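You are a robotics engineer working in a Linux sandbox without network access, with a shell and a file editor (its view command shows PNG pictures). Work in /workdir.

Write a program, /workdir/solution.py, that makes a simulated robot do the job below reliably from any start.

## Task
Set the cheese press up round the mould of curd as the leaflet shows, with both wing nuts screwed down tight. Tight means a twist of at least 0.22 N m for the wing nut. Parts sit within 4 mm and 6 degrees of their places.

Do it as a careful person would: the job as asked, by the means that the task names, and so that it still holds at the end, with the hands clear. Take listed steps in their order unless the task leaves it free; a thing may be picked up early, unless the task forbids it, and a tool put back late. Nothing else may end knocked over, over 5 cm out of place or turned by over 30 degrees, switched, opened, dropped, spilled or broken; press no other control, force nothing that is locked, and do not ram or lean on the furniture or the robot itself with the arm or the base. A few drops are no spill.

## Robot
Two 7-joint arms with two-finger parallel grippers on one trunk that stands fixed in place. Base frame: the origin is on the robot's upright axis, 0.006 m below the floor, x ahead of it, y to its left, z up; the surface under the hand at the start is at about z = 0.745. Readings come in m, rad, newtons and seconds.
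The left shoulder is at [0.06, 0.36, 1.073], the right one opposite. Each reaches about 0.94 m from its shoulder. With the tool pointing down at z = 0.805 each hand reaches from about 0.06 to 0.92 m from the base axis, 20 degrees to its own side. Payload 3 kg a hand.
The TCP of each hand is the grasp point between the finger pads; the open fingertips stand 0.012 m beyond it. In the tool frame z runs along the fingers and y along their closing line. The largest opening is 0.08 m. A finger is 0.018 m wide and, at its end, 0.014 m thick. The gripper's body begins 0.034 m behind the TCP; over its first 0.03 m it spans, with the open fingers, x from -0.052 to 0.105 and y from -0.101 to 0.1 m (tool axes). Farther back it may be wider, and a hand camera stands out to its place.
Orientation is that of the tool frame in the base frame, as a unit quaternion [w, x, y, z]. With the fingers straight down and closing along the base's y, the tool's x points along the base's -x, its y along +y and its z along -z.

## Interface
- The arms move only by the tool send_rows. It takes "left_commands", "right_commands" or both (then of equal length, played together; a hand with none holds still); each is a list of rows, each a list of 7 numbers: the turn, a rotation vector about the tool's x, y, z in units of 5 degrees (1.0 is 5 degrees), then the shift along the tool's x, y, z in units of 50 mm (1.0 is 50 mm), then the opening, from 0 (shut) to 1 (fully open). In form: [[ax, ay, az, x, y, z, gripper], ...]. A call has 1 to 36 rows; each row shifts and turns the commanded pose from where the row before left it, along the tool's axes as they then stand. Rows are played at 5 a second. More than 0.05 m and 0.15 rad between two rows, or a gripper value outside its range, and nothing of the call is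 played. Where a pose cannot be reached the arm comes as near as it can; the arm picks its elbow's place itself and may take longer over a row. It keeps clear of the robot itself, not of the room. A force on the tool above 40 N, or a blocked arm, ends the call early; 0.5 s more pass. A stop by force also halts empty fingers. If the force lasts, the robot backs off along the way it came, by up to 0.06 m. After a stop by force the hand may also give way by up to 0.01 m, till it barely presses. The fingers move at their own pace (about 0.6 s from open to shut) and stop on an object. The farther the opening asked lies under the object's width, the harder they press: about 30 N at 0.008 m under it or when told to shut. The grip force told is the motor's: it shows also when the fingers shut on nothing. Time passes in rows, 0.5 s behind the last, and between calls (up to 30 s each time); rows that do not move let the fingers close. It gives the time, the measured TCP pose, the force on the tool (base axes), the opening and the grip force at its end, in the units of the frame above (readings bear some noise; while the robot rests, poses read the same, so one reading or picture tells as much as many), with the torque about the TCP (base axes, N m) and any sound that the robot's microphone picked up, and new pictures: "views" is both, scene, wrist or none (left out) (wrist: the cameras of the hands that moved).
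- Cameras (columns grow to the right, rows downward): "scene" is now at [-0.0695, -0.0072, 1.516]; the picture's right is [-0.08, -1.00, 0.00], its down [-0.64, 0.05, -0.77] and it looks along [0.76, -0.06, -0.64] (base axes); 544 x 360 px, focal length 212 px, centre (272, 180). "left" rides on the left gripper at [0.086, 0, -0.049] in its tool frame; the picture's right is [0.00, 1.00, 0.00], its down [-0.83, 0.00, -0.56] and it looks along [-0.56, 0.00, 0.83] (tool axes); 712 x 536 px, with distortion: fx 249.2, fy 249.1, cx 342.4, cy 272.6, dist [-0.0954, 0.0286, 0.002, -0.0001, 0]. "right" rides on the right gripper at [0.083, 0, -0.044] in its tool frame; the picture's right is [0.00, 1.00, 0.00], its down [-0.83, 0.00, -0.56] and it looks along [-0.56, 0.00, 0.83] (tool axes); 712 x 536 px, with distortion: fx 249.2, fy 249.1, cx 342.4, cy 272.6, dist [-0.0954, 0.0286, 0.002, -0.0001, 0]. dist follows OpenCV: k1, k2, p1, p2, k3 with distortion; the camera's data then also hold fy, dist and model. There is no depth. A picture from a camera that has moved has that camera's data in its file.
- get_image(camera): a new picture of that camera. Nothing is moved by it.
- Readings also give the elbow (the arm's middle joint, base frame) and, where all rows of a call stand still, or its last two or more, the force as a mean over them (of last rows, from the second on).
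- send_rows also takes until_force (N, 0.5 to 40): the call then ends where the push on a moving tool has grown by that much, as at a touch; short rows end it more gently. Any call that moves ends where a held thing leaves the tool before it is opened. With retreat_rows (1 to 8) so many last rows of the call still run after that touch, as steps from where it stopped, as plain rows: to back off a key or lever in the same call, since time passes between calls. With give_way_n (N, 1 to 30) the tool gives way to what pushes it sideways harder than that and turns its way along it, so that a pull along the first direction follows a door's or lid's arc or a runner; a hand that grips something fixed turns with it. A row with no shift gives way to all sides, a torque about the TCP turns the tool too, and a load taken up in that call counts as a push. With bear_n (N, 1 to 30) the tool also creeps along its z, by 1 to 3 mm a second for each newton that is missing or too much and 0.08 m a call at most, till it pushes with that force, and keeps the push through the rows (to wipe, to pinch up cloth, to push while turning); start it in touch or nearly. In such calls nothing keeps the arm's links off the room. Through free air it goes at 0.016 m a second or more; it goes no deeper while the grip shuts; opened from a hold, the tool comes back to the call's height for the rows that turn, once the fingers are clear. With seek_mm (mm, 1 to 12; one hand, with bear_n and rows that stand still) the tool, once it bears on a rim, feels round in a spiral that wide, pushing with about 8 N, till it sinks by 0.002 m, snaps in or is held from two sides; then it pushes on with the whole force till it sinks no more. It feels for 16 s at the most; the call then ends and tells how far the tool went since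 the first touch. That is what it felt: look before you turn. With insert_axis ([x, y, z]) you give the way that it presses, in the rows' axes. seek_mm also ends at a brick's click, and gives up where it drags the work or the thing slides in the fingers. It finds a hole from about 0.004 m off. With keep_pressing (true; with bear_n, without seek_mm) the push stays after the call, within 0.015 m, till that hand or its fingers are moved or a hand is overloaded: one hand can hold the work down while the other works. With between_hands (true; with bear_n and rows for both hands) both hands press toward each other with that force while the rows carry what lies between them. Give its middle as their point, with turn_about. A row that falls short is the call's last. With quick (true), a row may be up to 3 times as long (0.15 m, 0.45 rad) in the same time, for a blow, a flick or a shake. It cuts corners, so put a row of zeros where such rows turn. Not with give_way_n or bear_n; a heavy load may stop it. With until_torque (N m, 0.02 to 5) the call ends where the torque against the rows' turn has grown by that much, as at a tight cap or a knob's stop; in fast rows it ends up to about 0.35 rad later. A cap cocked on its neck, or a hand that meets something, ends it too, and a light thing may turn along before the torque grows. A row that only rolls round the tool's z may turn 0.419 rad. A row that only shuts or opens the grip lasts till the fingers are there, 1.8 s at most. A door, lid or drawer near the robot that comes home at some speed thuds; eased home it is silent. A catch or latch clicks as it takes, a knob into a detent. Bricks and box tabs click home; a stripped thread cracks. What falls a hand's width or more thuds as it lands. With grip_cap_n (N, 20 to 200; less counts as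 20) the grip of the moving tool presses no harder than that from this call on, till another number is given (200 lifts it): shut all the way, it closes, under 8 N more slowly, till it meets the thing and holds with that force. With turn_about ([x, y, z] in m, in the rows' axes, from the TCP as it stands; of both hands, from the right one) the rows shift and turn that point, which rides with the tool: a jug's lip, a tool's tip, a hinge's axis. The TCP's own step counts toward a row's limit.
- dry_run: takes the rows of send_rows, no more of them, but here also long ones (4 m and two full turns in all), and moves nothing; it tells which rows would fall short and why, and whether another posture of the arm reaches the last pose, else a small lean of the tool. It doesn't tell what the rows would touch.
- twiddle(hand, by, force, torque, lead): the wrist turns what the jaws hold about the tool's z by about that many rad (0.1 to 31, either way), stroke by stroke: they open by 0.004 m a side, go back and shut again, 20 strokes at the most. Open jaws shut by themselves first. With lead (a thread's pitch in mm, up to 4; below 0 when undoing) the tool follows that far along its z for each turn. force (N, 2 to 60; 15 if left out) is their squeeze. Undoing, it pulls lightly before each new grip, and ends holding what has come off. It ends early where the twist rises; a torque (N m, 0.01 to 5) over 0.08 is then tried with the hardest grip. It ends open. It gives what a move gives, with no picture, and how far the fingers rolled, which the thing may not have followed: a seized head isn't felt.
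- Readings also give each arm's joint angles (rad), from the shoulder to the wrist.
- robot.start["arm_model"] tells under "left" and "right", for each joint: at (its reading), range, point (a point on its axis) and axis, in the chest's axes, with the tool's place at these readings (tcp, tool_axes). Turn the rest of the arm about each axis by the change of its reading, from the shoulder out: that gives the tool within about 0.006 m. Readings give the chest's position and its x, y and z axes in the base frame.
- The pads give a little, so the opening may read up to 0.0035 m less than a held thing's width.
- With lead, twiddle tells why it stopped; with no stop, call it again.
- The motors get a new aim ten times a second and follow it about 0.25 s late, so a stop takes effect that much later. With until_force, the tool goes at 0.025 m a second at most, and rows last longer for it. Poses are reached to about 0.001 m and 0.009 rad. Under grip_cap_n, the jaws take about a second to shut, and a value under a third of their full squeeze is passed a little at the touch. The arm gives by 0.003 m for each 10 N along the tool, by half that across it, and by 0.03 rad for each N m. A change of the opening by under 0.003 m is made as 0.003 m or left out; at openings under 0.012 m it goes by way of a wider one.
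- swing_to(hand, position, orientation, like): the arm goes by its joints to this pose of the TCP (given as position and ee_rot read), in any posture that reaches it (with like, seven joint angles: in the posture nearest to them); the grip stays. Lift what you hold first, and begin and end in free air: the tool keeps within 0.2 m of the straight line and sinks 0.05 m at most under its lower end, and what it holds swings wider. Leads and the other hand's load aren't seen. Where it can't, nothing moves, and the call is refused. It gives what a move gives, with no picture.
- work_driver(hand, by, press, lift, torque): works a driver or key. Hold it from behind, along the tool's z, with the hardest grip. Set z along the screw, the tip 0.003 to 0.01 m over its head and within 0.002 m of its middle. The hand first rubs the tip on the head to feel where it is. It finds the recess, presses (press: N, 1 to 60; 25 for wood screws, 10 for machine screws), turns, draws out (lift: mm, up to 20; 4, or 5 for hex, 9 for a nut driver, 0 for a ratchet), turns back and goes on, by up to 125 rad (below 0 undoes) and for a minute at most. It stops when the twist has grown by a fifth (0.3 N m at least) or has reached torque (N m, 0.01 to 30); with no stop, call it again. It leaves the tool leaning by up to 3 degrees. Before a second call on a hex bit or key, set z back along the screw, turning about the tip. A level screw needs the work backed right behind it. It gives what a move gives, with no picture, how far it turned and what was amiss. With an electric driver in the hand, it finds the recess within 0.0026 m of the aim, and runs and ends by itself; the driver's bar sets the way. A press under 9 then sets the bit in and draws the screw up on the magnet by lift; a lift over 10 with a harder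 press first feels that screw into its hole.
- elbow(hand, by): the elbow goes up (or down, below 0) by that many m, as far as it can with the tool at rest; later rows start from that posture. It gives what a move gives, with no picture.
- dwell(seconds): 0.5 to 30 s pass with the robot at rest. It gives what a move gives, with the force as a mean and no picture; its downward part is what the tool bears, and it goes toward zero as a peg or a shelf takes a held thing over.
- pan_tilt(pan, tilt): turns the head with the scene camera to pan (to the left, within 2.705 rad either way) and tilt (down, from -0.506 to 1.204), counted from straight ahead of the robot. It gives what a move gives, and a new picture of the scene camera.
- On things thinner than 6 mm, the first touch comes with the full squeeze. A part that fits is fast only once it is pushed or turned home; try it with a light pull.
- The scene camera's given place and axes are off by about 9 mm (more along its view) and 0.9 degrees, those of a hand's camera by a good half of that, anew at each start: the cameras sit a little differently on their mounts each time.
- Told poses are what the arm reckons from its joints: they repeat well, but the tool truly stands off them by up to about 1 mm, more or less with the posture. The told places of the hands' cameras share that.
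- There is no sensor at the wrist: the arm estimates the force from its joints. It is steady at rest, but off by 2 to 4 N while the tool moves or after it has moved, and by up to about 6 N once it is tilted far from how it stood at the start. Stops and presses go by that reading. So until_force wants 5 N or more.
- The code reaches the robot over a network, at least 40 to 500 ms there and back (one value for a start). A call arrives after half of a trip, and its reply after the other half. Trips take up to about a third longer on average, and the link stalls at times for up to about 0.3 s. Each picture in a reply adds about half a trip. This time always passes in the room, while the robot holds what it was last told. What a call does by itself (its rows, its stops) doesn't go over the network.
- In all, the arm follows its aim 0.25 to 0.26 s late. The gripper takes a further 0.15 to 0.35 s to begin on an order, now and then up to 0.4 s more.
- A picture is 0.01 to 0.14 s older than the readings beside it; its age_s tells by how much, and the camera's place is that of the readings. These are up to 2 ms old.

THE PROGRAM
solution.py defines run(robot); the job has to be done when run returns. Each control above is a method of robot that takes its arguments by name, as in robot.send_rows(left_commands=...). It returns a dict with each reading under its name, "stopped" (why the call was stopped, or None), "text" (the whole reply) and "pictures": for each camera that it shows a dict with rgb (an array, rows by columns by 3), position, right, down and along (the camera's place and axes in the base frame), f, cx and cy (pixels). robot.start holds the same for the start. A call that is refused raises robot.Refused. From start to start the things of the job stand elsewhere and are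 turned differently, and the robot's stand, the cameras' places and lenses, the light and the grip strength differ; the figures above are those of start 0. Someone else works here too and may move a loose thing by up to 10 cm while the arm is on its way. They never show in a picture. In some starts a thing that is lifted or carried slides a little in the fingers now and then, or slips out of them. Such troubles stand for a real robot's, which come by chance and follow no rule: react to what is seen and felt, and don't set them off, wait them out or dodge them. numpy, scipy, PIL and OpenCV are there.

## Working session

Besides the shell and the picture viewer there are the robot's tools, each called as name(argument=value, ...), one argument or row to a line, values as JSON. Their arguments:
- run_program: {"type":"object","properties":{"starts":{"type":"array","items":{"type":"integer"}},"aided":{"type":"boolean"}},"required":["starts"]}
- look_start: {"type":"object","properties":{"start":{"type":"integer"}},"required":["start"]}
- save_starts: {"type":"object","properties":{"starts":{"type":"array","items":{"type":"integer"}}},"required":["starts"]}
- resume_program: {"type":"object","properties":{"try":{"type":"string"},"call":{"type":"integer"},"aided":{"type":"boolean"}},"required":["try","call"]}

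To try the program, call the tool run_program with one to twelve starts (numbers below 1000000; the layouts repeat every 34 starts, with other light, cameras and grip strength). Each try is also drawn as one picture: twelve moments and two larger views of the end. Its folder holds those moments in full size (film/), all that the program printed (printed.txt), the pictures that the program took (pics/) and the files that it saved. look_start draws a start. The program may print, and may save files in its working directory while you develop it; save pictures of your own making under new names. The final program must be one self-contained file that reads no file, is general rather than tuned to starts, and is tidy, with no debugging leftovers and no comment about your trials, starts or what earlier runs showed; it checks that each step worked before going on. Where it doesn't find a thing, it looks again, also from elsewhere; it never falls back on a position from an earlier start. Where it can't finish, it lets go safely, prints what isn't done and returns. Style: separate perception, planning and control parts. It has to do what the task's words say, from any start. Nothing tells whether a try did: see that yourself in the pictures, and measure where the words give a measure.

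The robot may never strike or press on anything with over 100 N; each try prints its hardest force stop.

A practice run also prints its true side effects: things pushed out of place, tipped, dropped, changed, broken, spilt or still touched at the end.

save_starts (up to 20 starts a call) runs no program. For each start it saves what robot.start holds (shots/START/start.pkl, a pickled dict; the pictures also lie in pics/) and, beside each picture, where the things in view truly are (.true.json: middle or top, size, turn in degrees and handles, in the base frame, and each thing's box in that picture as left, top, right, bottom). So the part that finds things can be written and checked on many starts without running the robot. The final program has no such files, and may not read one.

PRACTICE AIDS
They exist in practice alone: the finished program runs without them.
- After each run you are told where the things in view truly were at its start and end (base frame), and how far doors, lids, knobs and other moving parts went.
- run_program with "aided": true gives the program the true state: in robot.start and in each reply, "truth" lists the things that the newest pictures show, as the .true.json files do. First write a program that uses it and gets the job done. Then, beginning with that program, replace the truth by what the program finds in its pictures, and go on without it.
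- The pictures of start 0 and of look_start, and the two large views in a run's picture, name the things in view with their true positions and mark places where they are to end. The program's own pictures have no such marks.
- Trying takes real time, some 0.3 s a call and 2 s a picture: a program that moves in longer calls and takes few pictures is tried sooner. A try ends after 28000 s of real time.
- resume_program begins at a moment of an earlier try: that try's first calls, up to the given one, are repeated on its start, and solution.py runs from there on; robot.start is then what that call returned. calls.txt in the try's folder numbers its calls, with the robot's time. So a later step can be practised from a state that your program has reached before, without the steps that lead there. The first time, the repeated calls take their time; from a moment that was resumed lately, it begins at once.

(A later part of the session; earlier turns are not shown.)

run_program(
  starts=[20,21,22,23,24,25,26,27,28,29,30,31],
  aided=true,
)

```text
start 20: the program ran to its end; ended at 1555 s after 602 calls; force stops 0; side effects: none; picture: runs/025_start20/film.png
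truly, at the start (base frame, m): cheese press base middle [0.668, -0.075, 0.869], turned -92.0 degrees; whey tray middle [0.641, 0.144, 0.758], turned -98.0 degrees; cheese mould middle [0.817, 0.123, 0.786], turned -121.0 degrees; follower disc middle [0.731, 0.272, 0.762], turned -77.0 degrees; pusher block middle [0.606, 0.271, 0.776], turned -98.0 degrees; pressure bar middle [0.832, -0.083, 0.755], turned -98.0 degrees; gauge pin middle [0.643, -0.485, 0.795], turned -99.0 degrees; press spring middle [0.666, -0.347, 0.774], turned -99.0 degrees; press spring middle [0.655, -0.416, 0.774], turned -99.0 degrees; top bar middle [0.778, -0.421, 0.754], turned -85.0 degrees; steel washer middle [0.597, -0.335, 0.765], turned -99.0 degrees; steel washer middle [0.586, -0.404, 0.765], turned -99.0 degrees; wing nut middle [0.533, -0.325, 0.765], turned -99.0 degrees; wing nut middle [0.521, -0.394, 0.765], turned -99.0 degrees; fittings board middle [0.591, -0.4, 0.763], turned -99.0 degrees
truly, at the end (base frame, m): cheese press base middle [0.667, -0.077, 0.869], turned -94.0 degrees; whey tray middle [0.668, -0.076, 0.789], turned -113.0 degrees; cheese mould middle [0.668, -0.076, 0.82], turned -158.0 degrees; follower disc middle [0.668, -0.075, 0.846], turned -97.0 degrees; pusher block middle [0.667, -0.075, 0.87], turned -87.0 degrees; pressure bar middle [0.668, -0.076, 0.909], turned 86.0 degrees; gauge pin middle [0.668, -0.077, 0.959], turned -58.0 degrees; press spring middle [0.661, -0.166, 0.937], turned -88.0 degrees; press spring middle [0.675, 0.01, 0.938], turned -72.0 degrees; top bar middle [0.668, -0.077, 0.966], turned -94.0 degrees; steel washer middle [0.661, -0.165, 0.975], turned -103.0 degrees; steel washer middle [0.673, 0.011, 0.975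], turned -21.0 degrees; wing nut middle [0.661, -0.165, 0.987], turned 86.0 degrees; wing nut middle [0.673, 0.011, 0.988], turned -94.0 degrees; fittings board middle [0.591, -0.4, 0.763], turned -99.0 degrees

start 21: the program ran to its end; ended at 2582 s after 1094 calls; force stops 0; side effects: none; picture: runs/025_start21/film.png
truly, at the start (base frame, m): cheese press base middle [0.661, -0.011, 0.857], turned -80.0 degrees; whey tray middle [0.62, 0.229, 0.747], turned -85.0 degrees; cheese mould middle [0.802, 0.238, 0.775], turned -73.0 degrees; follower disc middle [0.709, 0.406, 0.75], turned -86.0 degrees; pusher block middle [0.594, 0.387, 0.764], turned -124.0 degrees; pressure bar middle [0.832, -0.007, 0.743], turned -75.0 degrees; gauge pin middle [0.734, -0.391, 0.783], turned -91.0 degrees; press spring middle [0.737, -0.251, 0.762], turned -91.0 degrees; press spring middle [0.735, -0.321, 0.762], turned -91.0 degrees; top bar middle [0.844, -0.307, 0.742], turned -83.0 degrees; steel washer middle [0.667, -0.249, 0.754], turned -91.0 degrees; steel washer middle [0.666, -0.319, 0.754], turned -91.0 degrees; wing nut middle [0.602, -0.248, 0.753], turned -91.0 degrees; wing nut middle [0.601, -0.318, 0.753], turned -91.0 degrees; fittings board middle [0.671, -0.314, 0.751], turned -91.0 degrees
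truly, at the end (base frame, m): cheese press base middle [0.671, -0.006, 0.857], turned -85.0 degrees; whey tray middle [0.67, -0.006, 0.777], turned -111.0 degrees; cheese mould middle [0.669, -0.006, 0.809], turned -54.0 degrees; follower disc middle [0.668, -0.006, 0.835], turned -97.0 degrees; pusher block middle [0.668, -0.005, 0.859], turned -120.0 degrees; pressure bar middle [0.671, -0.006, 0.898], turned -85.0 degrees; gauge pin middle [0.734, -0.391, 0.783], turned -91.0 degrees; press spring middle [0.677, -0.093, 0.926], turned -88.0 degrees; press spring middle [0.664, 0.081, 0.927], turned -57.0 degrees; top bar middle [0.671, -0.007, 0.954], turned -85.0 degrees; steel washer middle [0.678, -0.094, 0.963], turned -86.0 degrees; wing nut middle [0.678, -0.094, 0.976], turned -19.0 degrees; wing nut middle [0.663, 0.081, 0.977], turned -54.0 degrees; fittings board middle [0.671, -0.314, 0.751], turned -91.0 degrees

start 22: the program ran to its end; ended at 1726 s after 627 calls; force stops 0; side effects: none; picture: runs/025_start22/film.png
truly, at the start (base frame, m): cheese press base middle [0.684, -0.114, 0.856], turned -108.0 degrees; whey tray middle [0.662, 0.16, 0.745], turned -96.0 degrees; cheese mould middle [0.884, 0.126, 0.773], turned -101.0 degrees; follower disc middle [0.778, 0.275, 0.749], turned -86.0 degrees; pusher block middle [0.672, 0.307, 0.763], turned -79.0 degrees; pressure bar middle [0.853, -0.088, 0.742], turned -109.0 degrees; gauge pin middle [0.726, -0.472, 0.782], turned -89.0 degrees; press spring middle [0.725, -0.332, 0.761], turned -89.0 degrees; press spring middle [0.726, -0.402, 0.761], turned -89.0 degrees; top bar middle [0.826, -0.394, 0.741], turned -99.0 degrees; steel washer middle [0.655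, -0.333, 0.753], turned -89.0 degrees; steel washer middle [0.656, -0.403, 0.753], turned -89.0 degrees; wing nut middle [0.59, -0.333, 0.752], turned -89.0 degrees; wing nut middle [0.591, -0.403, 0.752], turned -89.0 degrees; fittings board middle [0.661, -0.398, 0.75], turned -89.0 degrees
truly, at the end (base frame, m): cheese press base middle [0.674, -0.114, 0.856], turned -117.0 degrees; whey tray middle [0.675, -0.113, 0.776], turned -117.0 degrees; cheese mould middle [0.676, -0.113, 0.808], turned -159.0 degrees; follower disc middle [0.676, -0.112, 0.834], turned -112.0 degrees; pusher block middle [0.676, -0.111, 0.858], turned -106.0 degrees; pressure bar middle [0.675, -0.113, 0.896], turned 63.0 degrees; gauge pin middle [0.674, -0.115, 0.946], turned -57.0 degrees; press spring middle [0.635, -0.193, 0.925], turned -161.0 degrees; press spring middle [0.715, -0.036, 0.926], turned -88.0 degrees; top bar middle [0.674, -0.114, 0.953], turned -117.0 degrees; steel washer middle [0.634, -0.192, 0.962], turned -87.0 degrees; steel washer middle [0.713, -0.035, 0.963], turned -26.0 degrees; wing nut middle [0.634, -0.192, 0.975], turned 30.0 degrees; wing nut middle [0.714, -0.035, 0.976], turned -110.0 degrees; fittings board middle [0.661, -0.398, 0.75], turned -89.0 degrees

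start 23: the program ran to its end; ended at 3368 s after 1002 calls; force stops 0; side effects: none; picture: runs/025_start23/film.png
truly, at the start (base frame, m): cheese press base middle [0.674, 0.003, 0.864], turned -86.0 degrees; whey tray middle [0.628, 0.218, 0.753], turned -91.0 degrees; cheese mould middle [0.842, 0.197, 0.781], turned -103.0 degrees; follower disc middle [0.847, 0.327, 0.757], turned -78.0 degrees; pusher block middle [0.756, 0.394, 0.771], turned -60.0 degrees; pressure bar middle [0.856, -0.023, 0.75], turned -87.0 degrees; gauge pin middle [0.729, -0.413, 0.79], turned -90.0 degrees; press spring middle [0.729, -0.273, 0.769], turned -90.0 degrees; press spring middle [0.729, -0.343, 0.769], turned -90.0 degrees; top bar middle [0.899, -0.276, 0.749], turned -78.0 degrees; steel washer middle [0.659, -0.273, 0.76], turned -90.0 degrees; steel washer middle [0.659, -0.343, 0.76], turned -90.0 degrees; wing nut middle [0.594, -0.273, 0.76], turned -90.0 degrees; wing nut middle [0.594, -0.343, 0.76], turned -90.0 degrees; fittings board middle [0.664, -0.338, 0.758], turned -90.0 degrees
truly, at the end (base frame, m): cheese press base middle [0.678, 0.0, 0.864], turned -89.0 degrees; whey tray middle [0.678, 0.0, 0.784], turned -122.0 degrees; cheese mould middle [0.677, 0.0, 0.815], turned -28.0 degrees; follower disc middle [0.677, 0.0, 0.841], turned -62.0 degrees; pusher block middle [0.678, 0.0, 0.865], turned -59.0 degrees; pressure bar middle [0.678, 0.001, 0.904], turned -89.0 degrees; gauge pin middle [0.729, -0.413, 0.79], turned -90.0 degrees; press spring middle [0.679, -0.087, 0.933], turned -75.0 degrees; press spring middle [0.676, 0.089, 0.932], turned -74.0 degrees; top bar middle [0.678, 0.001, 0.961], turned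 -89.0 degrees; steel washer middle [0.679, -0.087, 0.97], turned -88.0 degrees; wing nut middle [0.679, -0.088, 0.983], turned -86.0 degrees; fittings board middle [0.664, -0.338, 0.758], turned -90.0 degrees

start 24: the program ran to its end; ended at 1530 s after 553 calls; force stops 0; side effects: none; picture: runs/025_start24/film.png
truly, at the start (base frame, m): cheese press base middle [0.682, -0.074, 0.855], turned -93.0 degrees; whey tray middle [0.709, 0.193, 0.744], turned -92.0 degrees; cheese mould middle [0.864, 0.189, 0.772], turned -100.0 degrees; follower disc middle [0.832, 0.341, 0.748], turned -90.0 degrees; pusher block middle [0.605, 0.203, 0.762], turned -83.0 degrees; pressure bar middle [0.843, -0.026, 0.741], turned -86.0 degrees; gauge pin middle [0.739, -0.424, 0.781], turned -78.0 degrees; press spring middle [0.709, -0.288, 0.76], turned -78.0 degrees; press spring middle [0.724, -0.356, 0.76], turned -78.0 degrees; top bar middle [0.821, -0.291, 0.74], turned -89.0 degrees; steel washer middle [0.641, -0.302, 0.751], turned -78.0 degrees; steel washer middle [0.656, -0.371, 0.751], turned -78.0 degrees; wing nut middle [0.577, -0.316, 0.751], turned -78.0 degrees; wing nut middle [0.592, -0.385, 0.751], turned -78.0 degrees; fittings board middle [0.659, -0.365, 0.749], turned -78.0 degrees
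truly, at the end (base frame, m): cheese press base middle [0.683, -0.076, 0.855], turned -94.0 degrees; whey tray middle [0.683, -0.076, 0.775], turned 158.0 degrees; cheese mould middle [0.684, -0.075, 0.807], turned -89.0 degrees; follower disc middle [0.684, -0.076, 0.832], turned -110.0 degrees; pusher block middle [0.684, -0.076, 0.856], turned -73.0 degrees; pressure bar middle [0.684, -0.076, 0.895], turned -94.0 degrees; gauge pin middle [0.684, -0.076, 0.945], turned -52.0 degrees; press spring middle [0.677, -0.163, 0.924], turned -80.0 degrees; press spring middle [0.691, 0.011, 0.924], turned -66.0 degrees; top bar middle [0.684, -0.076, 0.952], turned -94.0 degrees; steel washer middle [0.677, -0.164, 0.961], turned -52.0 degrees; steel washer middle [0.691, 0.012, 0.962], turned -21.0 degrees; wing nut middle [0.677, -0.164, 0.973], turned 32.0 degrees; wing nut middle [0.69, 0.012, 0.974], turned -95.0 degrees; fittings board middle [0.659, -0.365, 0.749], turned -78.0 degrees

start 25: the program ran to its end; ended at 1799 s after 671 calls; force stops 0; side effects: none; picture: runs/025_start25/film.png
truly, at the start (base frame, m): cheese press base middle [0.7, -0.056, 0.86], turned -106.0 degrees; whey tray middle [0.73, 0.174, 0.749], turned -100.0 degrees; cheese mould middle [0.92, 0.142, 0.777], turned -125.0 degrees; follower disc middle [0.806, 0.32, 0.753], turned -97.0 degrees; pusher block middle [0.696, 0.337, 0.767], turned -56.0 degrees; pressure bar middle [0.872, -0.043, 0.746], turned -110.0 degrees; gauge pin middle [0.758, -0.474, 0.786], turned -98.0 degrees; press spring middle [0.778, -0.335, 0.765], turned -98.0 degrees; press spring middle [0.768, -0.404, 0.765], turned -98.0 degrees; top bar middle [0.862, -0.388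, 0.745], turned -99.0 degrees; steel washer middle [0.708, -0.325, 0.756], turned -98.0 degrees; steel washer middle [0.698, -0.395, 0.756], turned -98.0 degrees; wing nut middle [0.644, -0.316, 0.756], turned -98.0 degrees; wing nut middle [0.634, -0.386, 0.756], turned -98.0 degrees; fittings board middle [0.704, -0.39, 0.754], turned -98.0 degrees
truly, at the end (base frame, m): cheese press base middle [0.707, -0.065, 0.86], turned -112.0 degrees; whey tray middle [0.707, -0.064, 0.78], turned -152.0 degrees; cheese mould middle [0.707, -0.064, 0.812], turned -148.0 degrees; follower disc middle [0.706, -0.064, 0.837], turned -134.0 degrees; pusher block middle [0.705, -0.064, 0.861], turned -78.0 degrees; pressure bar middle [0.707, -0.065, 0.9], turned 68.0 degrees; gauge pin middle [0.706, -0.064, 0.95], turned -59.0 degrees; press spring middle [0.673, -0.147, 0.929], turned -80.0 degrees; press spring middle [0.74, 0.017, 0.928], turned -66.0 degrees; top bar middle [0.706, -0.064, 0.957], turned 68.0 degrees; steel washer middle [0.674, -0.147, 0.967], turned -106.0 degrees; steel washer middle [0.739, 0.017, 0.966], turned -111.0 degrees; wing nut middle [0.674, -0.147, 0.979], turned -102.0 degrees; wing nut middle [0.74, 0.017, 0.978], turned -74.0 degrees; fittings board middle [0.704, -0.39, 0.754], turned -98.0 degrees

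start 26: the program ran to its end; ended at 1394 s after 554 calls; force stops 0; side effects: none; picture: runs/025_start26/film.png
truly, at the start (base frame, m): cheese press base middle [0.682, 0.041, 0.868], turned -73.0 degrees; whey tray middle [0.617, 0.261, 0.757], turned -77.0 degrees; cheese mould middle [0.794, 0.248, 0.785], turned -81.0 degrees; follower disc middle [0.791, 0.37, 0.761], turned -64.0 degrees; pusher block middle [0.608, 0.395, 0.775], turned -70.0 degrees; pressure bar middle [0.874, 0.063, 0.754], turned -79.0 degrees; gauge pin middle [0.798, -0.282, 0.794], turned -74.0 degrees; press spring middle [0.76, -0.147, 0.773], turned -74.0 degrees; press spring middle [0.779, -0.215, 0.773], turned -74.0 degrees; top bar middle [0.898, -0.276, 0.753], turned -84.0 degrees; steel washer middle [0.692, -0.166, 0.764], turned -74.0 degrees; steel washer middle [0.711, -0.234, 0.764], turned -74.0 degrees; wing nut middle [0.63, -0.184, 0.764], turned -74.0 degrees; wing nut middle [0.649, -0.251, 0.764], turned -74.0 degrees; fittings board middle [0.715, -0.228, 0.762], turned -74.0 degrees
truly, at the end (base frame, m): cheese press base middle [0.682, 0.041, 0.868], turned -73.0 degrees; whey tray middle [0.682, 0.041, 0.788], turned -91.0 degrees; cheese mould middle [0.681, 0.041, 0.819], turned 9.0 degrees; follower disc middle [0.681, 0.042, 0.845], turned -62.0 degrees; pusher block middle [0.681, 0.041, 0.869], turned -55.0 degrees; pressure bar middle [0.683, 0.041, 0.908], turned -73.0 degrees; gauge pin middle [0.683, 0.041, 0.958], turned -45.0 degrees; press spring middle [0.708, -0.043, 0.936], turned -73.0 degrees; press spring middle [0.656, 0.126, 0.937], turned -57.0 degrees; top bar middle [0.683, 0.041, 0.965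], turned -73.0 degrees; steel washer middle [0.708, -0.043, 0.974], turned -58.0 degrees; steel washer middle [0.658, 0.125, 0.974], turned -12.0 degrees; wing nut middle [0.708, -0.043, 0.986], turned 34.0 degrees; wing nut middle [0.657, 0.125, 0.987], turned -127.0 degrees; fittings board middle [0.715, -0.227, 0.762], turned -74.0 degrees

start 27: the program ran to its end; ended at 1518 s after 613 calls; force stops 0; side effects: none; picture: runs/025_start27/film.png
truly, at the start (base frame, m): cheese press base middle [0.695, 0.096, 0.855], turned -73.0 degrees; whey tray middle [0.726, 0.322, 0.744], turned -73.0 degrees; cheese mould middle [0.878, 0.301, 0.772], turned -84.0 degrees; follower disc middle [0.806, 0.487, 0.748], turned -109.0 degrees; pusher block middle [0.653, 0.499, 0.762], turned -99.0 degrees; pressure bar middle [0.849, 0.069, 0.741], turned -86.0 degrees; gauge pin middle [0.777, -0.29, 0.781], turned -91.0 degrees; press spring middle [0.78, -0.15, 0.76], turned -91.0 degrees; press spring middle [0.779, -0.22, 0.76], turned -91.0 degrees; top bar middle [0.879, -0.172, 0.74], turned -88.0 degrees; steel washer middle [0.71, -0.148, 0.751], turned -91.0 degrees; steel washer middle [0.709, -0.218, 0.751], turned -91.0 degrees; wing nut middle [0.645, -0.146, 0.751], turned -91.0 degrees; wing nut middle [0.644, -0.216, 0.751], turned -91.0 degrees; fittings board middle [0.714, -0.213, 0.749], turned -91.0 degrees
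truly, at the end (base frame, m): cheese press base middle [0.695, 0.097, 0.855], turned -73.0 degrees; whey tray middle [0.695, 0.097, 0.775], turned -87.0 degrees; cheese mould middle [0.694, 0.097, 0.807], turned -36.0 degrees; follower disc middle [0.693, 0.097, 0.832], turned -121.0 degrees; pusher block middle [0.693, 0.097, 0.856], turned -97.0 degrees; pressure bar middle [0.695, 0.097, 0.895], turned -73.0 degrees; gauge pin middle [0.695, 0.097, 0.945], turned -45.0 degrees; press spring middle [0.72, 0.013, 0.924], turned -74.0 degrees; press spring middle [0.669, 0.182, 0.924], turned 46.0 degrees; top bar middle [0.696, 0.097, 0.952], turned -73.0 degrees; steel washer middle [0.721, 0.013, 0.961], turned -74.0 degrees; steel washer middle [0.669, 0.181, 0.962], turned 16.0 degrees; wing nut middle [0.721, 0.013, 0.973], turned 18.0 degrees; wing nut middle [0.669, 0.181, 0.974], turned -72.0 degrees; fittings board middle [0.714, -0.213, 0.749], turned -91.0 degrees

start 28: the program ran to its end; ended at 2076 s after 967 calls; force stops 0; side effects: none; picture: runs/025_start28/film.png
truly, at the start (base frame, m): cheese press base middle [0.701, -0.025, 0.859], turned -86.0 degrees; whey tray middle [0.681, 0.192, 0.748], turned -94.0 degrees; cheese mould middle [0.83, 0.196, 0.776], turned -76.0 degrees; follower disc middle [0.89, 0.323, 0.752], turned -97.0 degrees; pusher block middle [0.796, 0.294, 0.766], turned -101.0 degrees; pressure bar middle [0.829, -0.079, 0.745], turned -95.0 degrees; gauge pin middle [0.772, -0.387, 0.785], turned -75.0 degrees; press spring middle [0.735, -0.252, 0.764], turned -75.0 degrees; press spring middle [0.753, -0.319, 0.764], turned -75.0 degrees; top bar middle [0.855, -0.333, 0.744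], turned -93.0 degrees; steel washer middle [0.668, -0.27, 0.755], turned -75.0 degrees; steel washer middle [0.686, -0.337, 0.755], turned -75.0 degrees; wing nut middle [0.605, -0.287, 0.755], turned -75.0 degrees; wing nut middle [0.623, -0.354, 0.755], turned -75.0 degrees; fittings board middle [0.689, -0.331, 0.753], turned -75.0 degrees
truly, at the end (base frame, m): cheese press base middle [0.701, -0.025, 0.859], turned -86.0 degrees; whey tray middle [0.7, -0.024, 0.779], turned -122.0 degrees; cheese mould middle [0.699, -0.024, 0.811], turned -43.0 degrees; follower disc middle [0.7, -0.024, 0.836], turned -139.0 degrees; pusher block middle [0.7, -0.024, 0.86], turned -128.0 degrees; pressure bar middle [0.702, -0.024, 0.899], turned 94.0 degrees; gauge pin middle [0.772, -0.387, 0.785], turned -75.0 degrees; press spring middle [0.707, -0.112, 0.928], turned -71.0 degrees; press spring middle [0.696, 0.063, 0.928], turned -71.0 degrees; top bar middle [0.701, -0.025, 0.956], turned 94.0 degrees; steel washer middle [0.707, -0.113, 0.966], turned -57.0 degrees; steel washer middle [0.696, 0.063, 0.966], turned 4.0 degrees; wing nut middle [0.696, 0.063, 0.985], turned -86.0 degrees; wing nut middle [0.644, -0.329, 0.751], turned -32.0 degrees; fittings board middle [0.689, -0.331, 0.753], turned -75.0 degrees

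start 29: the program ran to its end; ended at 2496 s after 1179 calls; force stops 0; side effects: none; picture: runs/025_start29/film.png
truly, at the start (base frame, m): cheese press base middle [0.69, 0.108, 0.855], turned -84.0 degrees; whey tray middle [0.625, 0.316, 0.744], turned -84.0 degrees; cheese mould middle [0.832, 0.33, 0.772], turned -122.0 degrees; follower disc middle [0.745, 0.467, 0.748], turned -81.0 degrees; pusher block middle [0.602, 0.476, 0.762], turned -90.0 degrees; pressure bar middle [0.841, 0.101, 0.741], turned -73.0 degrees; gauge pin middle [0.791, -0.318, 0.781], turned -100.0 degrees; press spring middle [0.815, -0.18, 0.76], turned -100.0 degrees; press spring middle [0.803, -0.249, 0.76], turned -100.0 degrees; top bar middle [0.916, -0.177, 0.74], turned -86.0 degrees; steel washer middle [0.746, -0.168, 0.752], turned -100.0 degrees; steel washer middle [0.734, -0.237, 0.752], turned -100.0 degrees; wing nut middle [0.682, -0.157, 0.751], turned -100.0 degrees; wing nut middle [0.67, -0.226, 0.751], turned -100.0 degrees; fittings board middle [0.74, -0.233, 0.749], turned -100.0 degrees
truly, at the end (base frame, m): cheese press base middle [0.69, 0.109, 0.855], turned -85.0 degrees; whey tray middle [0.691, 0.108, 0.775], turned -139.0 degrees; cheese mould middle [0.691, 0.107, 0.807], turned 138.0 degrees; follower disc middle [0.692, 0.108, 0.832], turned -110.0 degrees; pusher block middle [0.692, 0.108, 0.856], turned 139.0 degrees; pressure bar middle [0.69, 0.109, 0.895], turned -86.0 degrees; gauge pin middle [0.69, 0.108, 0.945], turned -66.0 degrees; press spring middle [0.696, 0.02, 0.924], turned -81.0 degrees; press spring middle [0.685, 0.197, 0.925], turned -40.0 degrees; top bar middle [0.691, 0.108, 0.952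], turned 94.0 degrees; steel washer middle [0.697, 0.021, 0.961], turned -81.0 degrees; steel washer middle [0.684, 0.197, 0.962], turned -130.0 degrees; wing nut middle [0.697, 0.021, 0.974], turned 46.0 degrees; wing nut middle [0.683, 0.197, 0.975], turned -86.0 degrees; fittings board middle [0.74, -0.233, 0.749], turned -100.0 degrees

start 30: the program ran to its end; ended at 2148 s after 796 calls; force stops 0; side effects: none; picture: runs/025_start30/film.png
truly, at the start (base frame, m): cheese press base middle [0.673, -0.039, 0.853], turned -99.0 degrees; whey tray middle [0.69, 0.191, 0.743], turned -99.0 degrees; cheese mould middle [0.869, 0.121, 0.771], turned -94.0 degrees; follower disc middle [0.874, 0.282, 0.746], turned -100.0 degrees; pusher block middle [0.764, 0.344, 0.76], turned -132.0 degrees; pressure bar middle [0.832, -0.077, 0.739], turned -100.0 degrees; gauge pin middle [0.731, -0.407, 0.779], turned -73.0 degrees; press spring middle [0.69, -0.273, 0.758], turned -73.0 degrees; press spring middle [0.711, -0.34, 0.758], turned -73.0 degrees; top bar middle [0.854, -0.345, 0.738], turned -82.0 degrees; steel washer middle [0.623, -0.294, 0.75], turned -73.0 degrees; steel washer middle [0.644, -0.361, 0.75], turned -73.0 degrees; wing nut middle [0.561, -0.313, 0.749], turned -73.0 degrees; wing nut middle [0.582, -0.38, 0.749], turned -73.0 degrees; fittings board middle [0.647, -0.355, 0.747], turned -73.0 degrees
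truly, at the end (base frame, m): cheese press base middle [0.673, -0.04, 0.853], turned -99.0 degrees; whey tray middle [0.673, -0.039, 0.773], turned -136.0 degrees; cheese mould middle [0.672, -0.039, 0.805], turned -105.0 degrees; follower disc middle [0.672, -0.038, 0.831], turned -169.0 degrees; pusher block middle [0.671, -0.038, 0.855], turned -141.0 degrees; pressure bar middle [0.674, -0.039, 0.894], turned 81.0 degrees; gauge pin middle [0.672, -0.041, 0.944], turned -55.0 degrees; press spring middle [0.66, -0.127, 0.922], turned -67.0 degrees; press spring middle [0.688, 0.047, 0.923], turned -66.0 degrees; top bar middle [0.673, -0.041, 0.951], turned -99.0 degrees; steel washer middle [0.66, -0.127, 0.96], turned -52.0 degrees; steel washer middle [0.687, 0.047, 0.96], turned -8.0 degrees; wing nut middle [0.659, -0.127, 0.972], turned 110.0 degrees; wing nut middle [0.686, 0.047, 0.973], turned -127.0 degrees; fittings board middle [0.647, -0.355, 0.747], turned -73.0 degrees

start 31: the program ran to its end; ended at 1617 s after 588 calls; force stops 0; side effects: none; picture: runs/025_start31/film.png
truly, at the start (base frame, m): cheese press base middle [0.72, 0.011, 0.859], turned -93.0 degrees; whey tray middle [0.595, 0.24, 0.748], turned -95.0 degrees; cheese mould middle [0.768, 0.265, 0.776], turned -94.0 degrees; follower disc middle [0.786, 0.43, 0.752], turned -75.0 degrees; pusher block middle [0.69, 0.379, 0.766], turned -60.0 degrees; pressure bar middle [0.838, 0.042, 0.745], turned -88.0 degrees; gauge pin middle [0.76, -0.321, 0.785], turned -72.0 degrees; press spring middle [0.717, -0.188, 0.764], turned -72.0 degrees; press spring middle [0.739, -0.255, 0.764], turned -72.0 degrees; top bar middle [0.833, -0.288,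 0.744], turned -87.0 degrees; steel washer middle [0.65, -0.21, 0.756], turned -72.0 degrees; steel washer middle [0.672, -0.277, 0.756], turned -72.0 degrees; wing nut middle [0.589, -0.23, 0.755], turned -72.0 degrees; wing nut middle [0.61, -0.297, 0.755], turned -72.0 degrees; fittings board middle [0.675, -0.27, 0.753], turned -72.0 degrees
truly, at the end (base frame, m): cheese press base middle [0.719, 0.01, 0.859], turned -93.0 degrees; whey tray middle [0.719, 0.01, 0.779], turned -97.0 degrees; cheese mould middle [0.718, 0.01, 0.811], turned -113.0 degrees; follower disc middle [0.718, 0.01, 0.836], turned -124.0 degrees; pusher block middle [0.718, 0.01, 0.86], turned -62.0 degrees; pressure bar middle [0.72, 0.011, 0.899], turned -93.0 degrees; gauge pin middle [0.72, 0.01, 0.949], turned -46.0 degrees; press spring middle [0.716, -0.077, 0.927], turned -75.0 degrees; press spring middle [0.724, 0.098, 0.929], turned 44.0 degrees; top bar middle [0.719, 0.011, 0.956], turned 87.0 degrees; steel washer middle [0.724, 0.098, 0.967], turned -108.0 degrees; steel washer middle [0.715, -0.077, 0.965], turned 72.0 degrees; wing nut middle [0.715, -0.078, 0.977], turned -157.0 degrees; wing nut middle [0.724, 0.098, 0.979], turned 37.0 degrees; fittings board middle [0.675, -0.27, 0.753], turned -72.0 degrees
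```

```bash
cd /workdir/dev && cp -r ../src ../data/src_025; ./sb 025; ./tl 025_start21 025_start23
```

```text
## 025_start20: 128 cheese mould notthere. 1548 DONE 
## 025_start21: 1379 fingers did not get wing nut. 1511 fingers did not get wing nut. 1642 fingers did not get wing nut. 1777 fingers did not get wing nut. 1911 fingers did not get wing nut. 2046 fingers did not get wing nut. 2210 there is no room to hold base down. 2325 wing nut notthere. 2458 right arm finds no free way. 2564 Giving up: wing nut notthere. 
## 025_start22: 1719 DONE 
## 025_start23: 2338 a wing nut won't go down tight. 2428 there is no room to hold base down. 2543 there is no room to hold base down. 2654 there is no room to hold base down. 2764 there is no room to hold base down. 2875 there is no room to hold base down. 2989 there is no room to hold base down. 3101 there is no room to hold base down. 3218 there is no room to hold base down. 3329 Giving up: there is no room to hold base down. 
## 025_start24: 1522 DONE 
## 025_start25: 1794 DONE 
## 025_start26: 1387 DONE 
## 025_start27: 638 wing nut has left fingers. 1512 DONE 
## 025_start28: 215 pusher block notthere. 564 press base notthere. 682 press base notthere. 986 wing nut has left fingers. 1130 wing nut is out of reach. 1230 wing nut is out of reach. 1337 wing nut is out of reach. 1436 wing nut is out of reach. 1533 wing nut is out of reach. 1635 wing nut is out of reach. 1736 wing nut is out of reach. 1838 wing nut is out of reach. 1938 wing nut is out of reach. 2040 Giving up: wing nut is out of reach. 
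## 025_start29: 212 pusher block has left fingers. 413 pusher block won't go home. 513 pusher block has left fingers. 606 left arm was stopped in row 3 (left hand): arm was blocked; commanded pose is now measured one. 692 pusher block has left fingers. 898 pusher block won't go home. 1085 pusher block won't go home. 2489 DONE 
## 025_start30: 1552 wing nut notthere. 2036 gauge pin has left fingers. 2142 DONE 
## 025_start31: 552 steel washer has turned in fingers. 1610 DONE 
## 025_start21

614 False: 119:1.23 120:0.99 | S3.0 at 238.0 (238.5/238.5) r2.7 121:1.05 122:1.11 123:1.06 | S3.0 at 234.7 (238.5/235.5) r2.5 124:0.99 125:1.16 126:0.97 | S0.9 at 232.4 (238.5/233.5) r0.8 127:0.99
830 True: 128:1.18 129:1.10 | S3.0 at 238.1 (238.5/232.5) r2.3 130:0.97 131:1.15 132:1.11 | S3.0 at 235.7 (236.5/232.5) r2.8 133:0.91 134:1.15 135:1.04 | S3.0 at 232.6 (233.5/232.5) r2.5 136:1.10 137:1.17 138:1.03 | S3.0 at 229.9 (230.5/232.5) r0.9! 139:1.01 Q0.52 140:1.18
1200 True: 141:1.07 142:0.79 | S3.0 at 232.4 (230.5/232.5) r0.7! 143:1.20 Q0.15 144:1.18 145:1.11 146:0.94 | S3.0 at 231.4 (230.5/231.5) r1.2 147:0.93 148:0.92 149:0.86 {LOOK}
1461 False: 163:0.94 164:0.93 {LOOK}
1592 False: 178:0.82 179:0.82 {LOOK}
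1726 False: 193:0.92 194:0.93 {LOOK}
1859 False: 208:0.95 209:0.95 {LOOK}
1994 False: 223:0.90 224:0.91 {LOOK}
2143 False: 238:1.07 239:0.93 | S0.2 at 229.5 (230.5/231.5) r0.1 240:0.97
2210 True: {LOOK}
2297 False: {LOOK}
2418 False: {LOOK}
2536 False:
## 025_start23

630 False: 106:1.19 107:1.00 | S3.0 at 238.7 (237.9/237.9) r2.7 108:1.00 109:1.07 110:0.97 | S3.0 at 235.7 (237.9/234.9) r1.2 111:1.09 112:1.06 113:0.95 | S3.0 at 234.9 (237.9/233.9) r2.7 114:0.86 115:1.12 116:0.89 | S0.7 at 232.2 (237.9/230.9) r0.7 117:1.03
944 True: 118:1.13 119:1.13 | S3.0 at 238.1 (237.9/230.9) r2.7 120:0.98 121:1.09 122:1.06 | S3.0 at 235.8 (234.9/230.9) r2.6 123:0.94 124:1.09 125:1.06 | S3.0 at 232.7 (232.9/230.9) r1.7! 126:1.02 Q-0.02 127:1.02 128:0.96 129:0.98 | S3.0 at 231.1 (230.9/230.9) r1.2 130:0.97 131:1.07 132:1.03 | S3.0 at 230.4 (230.9/230.9) r0.6! 133:0.82 Q0.40 134:0.94
1395 True: 135:1.03 136:0.84 | S3.0 at 231.1 (230.9/230.9) r1.2 137:0.96 138:1.04 139:0.99 | S3.0 at 230.2 (230.9/229.9) r1.2 140:1.00 141:1.03 142:0.76 | S3.0 at 229.9 (230.9/229.9) r1.2 143:0.94 144:1.08 145:0.58 146:1.06 147:0.64 148:1.03 149:0.84 | S3.0 at 229.7 (230.9/229.9) r1.2 150:0.90 151:1.04 152:0.88 | S3.0 at 229.8 (230.9/229.9) r1.2 153:0.99 154:1.08 155:0.76 | S3.0 at 229.7 (230.9/229.9) r1.2 156:0.95 157:1.07 158:0.84 | S3.0 at 229.2 (230.9/229.9) r0.4! 159:0.87 Q0.27 160:0.94 161:1.02 162:0.87 | S3.0 at 229.9 (230.9/229.9) r1.2 163:0.93 164:1.04 165:0.83 | S3.0 at 229.5 (230.9/229.9) r0.4! 166:0.84 Q0.27 167:1.00 168:1.03 169:0.83 | S3.0 at 230.2 (230.9/229.9) r1.2 170:0.93 171:1.05 172:0.78 | S3.0 at 229.6 (230.9/229.9) r1.2 173:0.91 174:1.01 175:0.49 176:1.06 177:0.87 | S3.0 at 229.6 (230.9/229.9) r1.2 178:0.80 {LOOK}
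2428 False: {LOOK}
2543 False: {LOOK}
2654 False: {LOOK}
2764 False: {LOOK}
2875 False: {LOOK}
2989 False: {LOOK}
3101 False: {LOOK}
3218 False: {LOOK}
3329 False:
```

```bash
cd /workdir/dev && W=260 ./lg 025_start21 1200 1385 | grep -v 'homed\|hold \['; cat suffix.py | head -120
```

```text
 1200  screw_down (668.7 78.3 966.0) True
 1207   shut 0.0 26.3
 1220   touch (0.3 0.4 8.9) [1.9, 1.3, 2.3]
 1227   measure wing nut [141] (-2.5 -0.1 0.0) -0.2° ev 1.07  T (-0.7 0.2 -1.0) yaw -0.4
 1230   measure wing nut [142] (0.4 0.3 0.0) 0.1° ev 0.79  T (-0.3 0.5 -1.0) yaw -0.2
 1236   shut 0.0161 33.8
 1236   screw 3.0 left at 232.4 [('top', np.float64(210.5), -87.0, 1), ('win', np.float64(230.5), -22.0, 0), ('win', np.float64(232.5), -48.0, 0)]
 1279    # twiddle ['fingers rolled: 4.712', 'strokes: 5', 'stopped: it turns too hard, or the strokes slip, at about 0.27 N m']
 1280   measure wing nut [143] (0.3 -0.6 0.0) 58.5° ev 1.20  T (-0.5 0.4 0.1) yaw 0.4
 1287   shut 0.0173 19.2
 1289   squeeze 0.15
 1290   measure press base [144] (-1.6 0.2 0.0) -0.2° ev 0.97  T (-1.9 0.8 0.5) yaw 0.1
 1290   measure wing nut [144] (0.7 -0.1 0.0) -15.0° ev 1.18  T (-1.4 1.1 0.1) yaw 0.2
 1294   measure wing nut [145] (1.1 -0.4 0.0) 0.1° ev 1.11  T (-0.9 0.8 0.1) yaw 0.3
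 1295   measure wing nut [146] (-0.6 -0.2 0.0) 0.3° ev 0.94  T (-1.5 0.6 0.1) yaw 0.6
 1302   shut 0.0161 33.7
 1302   screw 3.0 left at 231.4 [('top', np.float64(211.5), -88.0, 0), ('win', np.float64(230.5), -20.0, 0), ('win', np.float64(231.5), -5.0, 0)]
 1367    # twiddle ['fingers rolled: 7.33', 'strokes: 8']
 1369   measure press base [147] (-0.7 2.2 0.0) 2.6° ev 1.14  T (-2.6 -0.9 0.5) yaw -0.3
 1369   measure wing nut [147] (0.6 0.6 0.0) -52.3° ev 0.93  T (-0.8 0.2 -1.3) yaw -0.3
 1372    # send_rows ['left hand out of reach, approached as far as the arm can: row 2 (row 2: joint 7 at its end (1 is at the shoulder); short by 0.001 m and 0.052 rad)']
 1372   measure wing nut [148] (0.1 0.6 0.0) 0.4° ev 0.92  T (-1.4 0.2 -1.3) yaw 0.1
 1373    # send_rows ['left hand out of reach, approached as far as the arm can: row 1 (row 1: joint 7 at its end (1 is at the shoulder); short by 0.0 m and 0.122 rad)']
 1373   measure wing nut [149] (0.2 -0.2 0.0) -0.3° ev 0.86  T (-1.1 0.0 -1.3) yaw -0.2
 1375    # send_rows ['left hand out of reach, approached as far as the arm can: row 1 (row 1: joint 7 at its end (1 is at the shoulder); short by 0.002 m and 0.105 rad)']
 1375    # send_rows ['left hand out of reach, approached as far as the arm can: row 1 (row 1: joint 7 at its end (1 is at the shoulder); short by 0.002 m and 0.105 rad)']
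 1376    # send_rows ['left hand out of reach, approached as far as the arm can: row 1 (row 1: joint 7 at its end (1 is at the shoulder); short by 0.002 m and 0.105 rad)']
 1378   shut 0.0 26.3
 1379 Looking again: the fingers did not get the wing nut.


# ---------------- development logging ----------------
import pickle, time, traceback, functools, sys
_LOG=[];_TRUTH={};_OUT=[];_t=[0]
_print=print
def print(*a): _OUT.append('%5.0f '%_t[0]+' '.join(map(str,a))); _VERB and _print(_OUT[-1])
_VERB=False
def _mm(v): return '('+' '.join('%.1f'%(1000*x) for x in v)+')'
def _tr(shape,p):
    n='cheese press base' if shape in (BASE,THREADS) else shape.name
    c=[t for t in _TRUTH.get('now',[]) if t['name']==n]
    if not c: return ''
    t=min(c,key=lambda t:norm(np.array(t['centre'])-p.p-shape.middle))
    if t['tilt']>3 or p.tilt>3: k=Thing(shape,p).skin; return ' TRUEERR~ %s yaw %s tilt %.0f/%s'%(_mm((k.min(0)+k.max(0))/2-t['centre']),t['yaw'],p.tilt,t['tilt'])
    return ' TRUEERR %s yaw %.1f tilt %s'%(_mm(p.p-[*t['centre'][:2],t['foot_top_z'][0]]),wrap(p.yaw-t['yaw'],shape.period) if shape.period else 0,t['tilt'])
class _Rec:
    def __init__(s,r): s.r=r; s.start=r.start; s.Refused=r.Refused; s.keep('start',{},r.start)
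    def keep(s,n,k,r):
        r=dict(r); r['pictures']={c:{**{a:b for a,b in p.items() if a!='rgb'},'png':cv2.imencode('.png',p['rgb'])[1]} for c,p in r.get('pictures',{}).items()}; _LOG.append((n,k,r))
    def __getattr__(s,n):
        def f(**k):
            r=getattr(s.r,n)(**k); _TRUTH['calls']=_TRUTH.get('calls',0)+1; _VERB or s.keep(n,k,r); _t[0]=r.get('time_s',_t[0])
            if n=='get_image': _TRUTH['now']=r.get('truth',[]); _TRUTH['n']=_TRUTH.get('n',-1)+1; r['pictures'][k['camera']]['n']=_TRUTH['n']
            else:
                t=[l for l in r['text'].split('\n') if l and not l.startswith(('left_','right_','chest','head','time_s','truth')) and 'joints allow' not in l and (n=='twiddle' or 'as much as was asked' not in l)]
                if t: print('   #',n,t)
            return r
        return f
def _wrap(cls,name,before=None,after=None):
    o=cls[name] if isinstance(cls,dict) else getattr(cls,name)
    def f(*a,**k):
        if before: before(*a,**k)
        r=o(*a,**k)
        if after: after(r,*a,**k)
        return r
    cls.__setitem__(name,f) if isinstance(cls,dict) else setattr(cls,name,f)
_STATES={};_RESUME=None;_BASECALL=0
_SH={s.name:s for s in [*globals().values(),*STANDS.values()] if isinstance(s,Shape)}
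def _state(s): return dict(table=s.scene.table,bounds=s.scene.bounds,things=[(t.shape.name,t.pose.p,t.pose.R) for t in s.scene.things],hands=[(h.mount.error.p,h.mount.error.R,h.gap,h.mount.grey) for h in s.hands],places=[(h.mount.place.p,h.mount.place.R) for h in s.hands],tight=s.tight,readings=[{k:v for k,v in h.reading.items() if k.startswith(h.name)} for h in s.hands],start={k:s.robot.start[k] for k in ('chest position','chest axes','arm_model')})
def _restore(s,d):
    s.scene.table,s.scene.bounds=d['table'],d['bounds']; s.scene.things=[Thing(_SH[n],Pose(p,R)) for n,p,R in d['things']]; s.tight=d['tight']
    for h,q in zip(s.hands,d.get('places',())): h.mount.place=Pose(*q)
    for h,(p,R,g,y),r in zip(s.hands,d['hands'],d['readings']): h.mount.grey=y; h.mount.error=Pose(p,R); h.gap=g; h.reading=r
def _mark(what):
    def f(s,st=STEPS[-2]):
        n=_TRUTH.get('calls',0)+_BASECALL; _STATES[n]=_state(s); print('==',what,st.shape.name,st.x,'call',n)
    return f
_wrap(Fitter,'install',_mark('install'))
_wrap(Fitter,'tighten',_mark('tighten'))
_wrap(Fitter,'take',lambda s,t,p:print(' take','RL'[p.limb.side>0],p.grasp.spot,p.grasp.rules.level,p.grasp.rules.roll,'tilt %.0f>%.0f'%(t.pose.tilt,p.seat.pose.tilt),'lean',p.grasp.lean,'cost %.1f'%p.cost,'twist %.0f'%twist_of(p.grasp.on(t))))
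_wrap(Fitter,'slide',lambda s,d:print(' slide',d.bar.shape.name,'RL'[d.limb.side>0],'at %.0f'%(1000*d.press.p[0]),_mm(d.track[-1].p-d.track[0].p),'turn %.0f'%wrap(d.track[-1].yaw-d.track[0].yaw),'cost %.1f'%d.cost,'lean %.0f'%(180-d.press.tilt)))
_wrap(Scene,'relocate',lambda s,t,*a:setattr(t,'_p',t.pose),lambda r,s,t,*a:(t is a[-1] or norm(t._p.p-t.pose.p)>.001) and print('  relocate',t.shape.name,[v.picture['n'] for v in a[0][::len(a[0])-1 or 1]],r,_mm(t.pose.p-t._p.p),'%.0f° tilt %.0f'%(wrap(t.pose.yaw-t._p.yaw,t.shape.period or 360),t.pose.tilt),_tr(t.shape,t.pose)))
_wrap(Fitter,'measure',None,lambda r,s,t,v,*a,**k:print('  measure',t.shape.name,[x.picture['n'] for x in v],_mm(r.p-t.pose.p),'%.1f°'%wrap(r.yaw-t.pose.yaw),'ev %.2f'%evidence(t.at(r),v,s.scene.others(t,*(h.load for h in s.hands))),_tr(t.shape,r)))
def _mh(w,h,v):
    T=v.hand.pose; r=w.hold; sh=_SH[w.portrait.name]; print('  hold',[v.picture['n']],_mm(r.outer(sh.middle)-h.outer(sh.middle)),'%.1f°'%np.degrees(rotvec(r.R@h.R.T))[1],'ag %.2f>%.2f'%(agreement(Thing(w.portrait,T@h),[v]),agreement(Thing(w.portrait,T@r),[v])),_tr(sh,T@r))
_wrap(HoldWatch,'__init__',None,lambda r,w,sh,h,v:_mh(w,h,v))
_wrap(HoldWatch,'update',lambda w,v:setattr(w,'_h',w.hold),lambda r,w,v:_mh(w,w._h,v))
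_VIEWS=[];_F=[]
_wrap(Fitter,'__init__',None,lambda r,s,*a:_F.append(s))
_wrap(Hand,'look',None,lambda v,h:_VIEWS.append(dict(hand=h.name,tool=(h.pose.p,h.pose.R),gap=h.width,load=h.load and (h.load.shape.name,h.hold.p,h.hold.R),things=[(t.shape.name,t.pose.p,t.pose.R) for t in _F[-1].scene.things])))
_wrap(Hand,'feel',None,lambda r,h,g,*a,**k:r and print('  touch',_mm(h.pose.p-g.p),h.reading[h.name+'_wrist_force']))
_wrap(Hand,'set_gap',None,lambda r,h,g,**k:g==0 and print('  shut',h.width,h.reading[h.name+'_gripper_force']))
_wrap(Hand,'home_in',None,lambda r,h,g,*a:print('  homed',_mm(h.pose.p-g.p),np.degrees(rotvec(h.pose.R@g.R.T)).round(2)))
_wrap(Fitter,'enter',None,lambda r,s,h,seat,o:print('  entered',r,_mm(h.load.pose.p-seat.pose.p-seat.entry*Z),'lean %.1f'%h.load.pose.tilt))
_wrap(Fitter,'lower',None,lambda r,s,h,seat:print('  lowered',r,_mm(h.load.pose.p-seat.pose.p)))
_wrap(Hand,'squeeze',None,lambda r,h:print('  squeeze %.2f'%r))
_wrap(Fitter,'screw_down',lambda s,n,t:print(' screw_down',_mm(n.pose.p),t))
def _nuts(): T=_F[-1].scene.table; return [(t['name'][:3],round(1000*(t['foot_top_z'][0]-T),1),t['yaw'],t['tilt']) for t in _TRUTH.get('now',[]) if t['name'] in ('wing nut','top bar')]
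_wrap(Hand,'screw',lambda h,t:print('  screw %.1f'%(1000*t),h.name,'at %.1f'%(1000*((h.pose@h.hold).p[2]-_F[-1].scene.table)),_nuts()))
_run=run
def _resuming(d):
    def survey(s): _restore(s,d)
    Fitter.survey=survey
def run(robot):
    rec=_Rec(robot); t0=time.time()
    if _RESUME: d=pickle.loads(_RESUME); _resuming(d); rec.start={**rec.start,**d['start']}
    try: _run(rec)
    except Exception: print(traceback.format_exc()[-900:])
    print('real %.0f s, cpu %.0f s'%(time.time()-t0,time.process_time()))
    if not _VERB:
        pickle.dump(_LOG,open('log.pkl','wb')); open('log.txt','w').write('\n'.join(_OUT)+'\n')
        pickle.dump(dict(states=_STATES,views=_VIEWS,resume=_RESUME,greys={h.name:h.mount.grey for h in _F[-1].hands},mounts={h.name:(h.mount.error.p,h.mount.error.R) for h in _F[-1].hands}),open('states.pkl','wb'))
```

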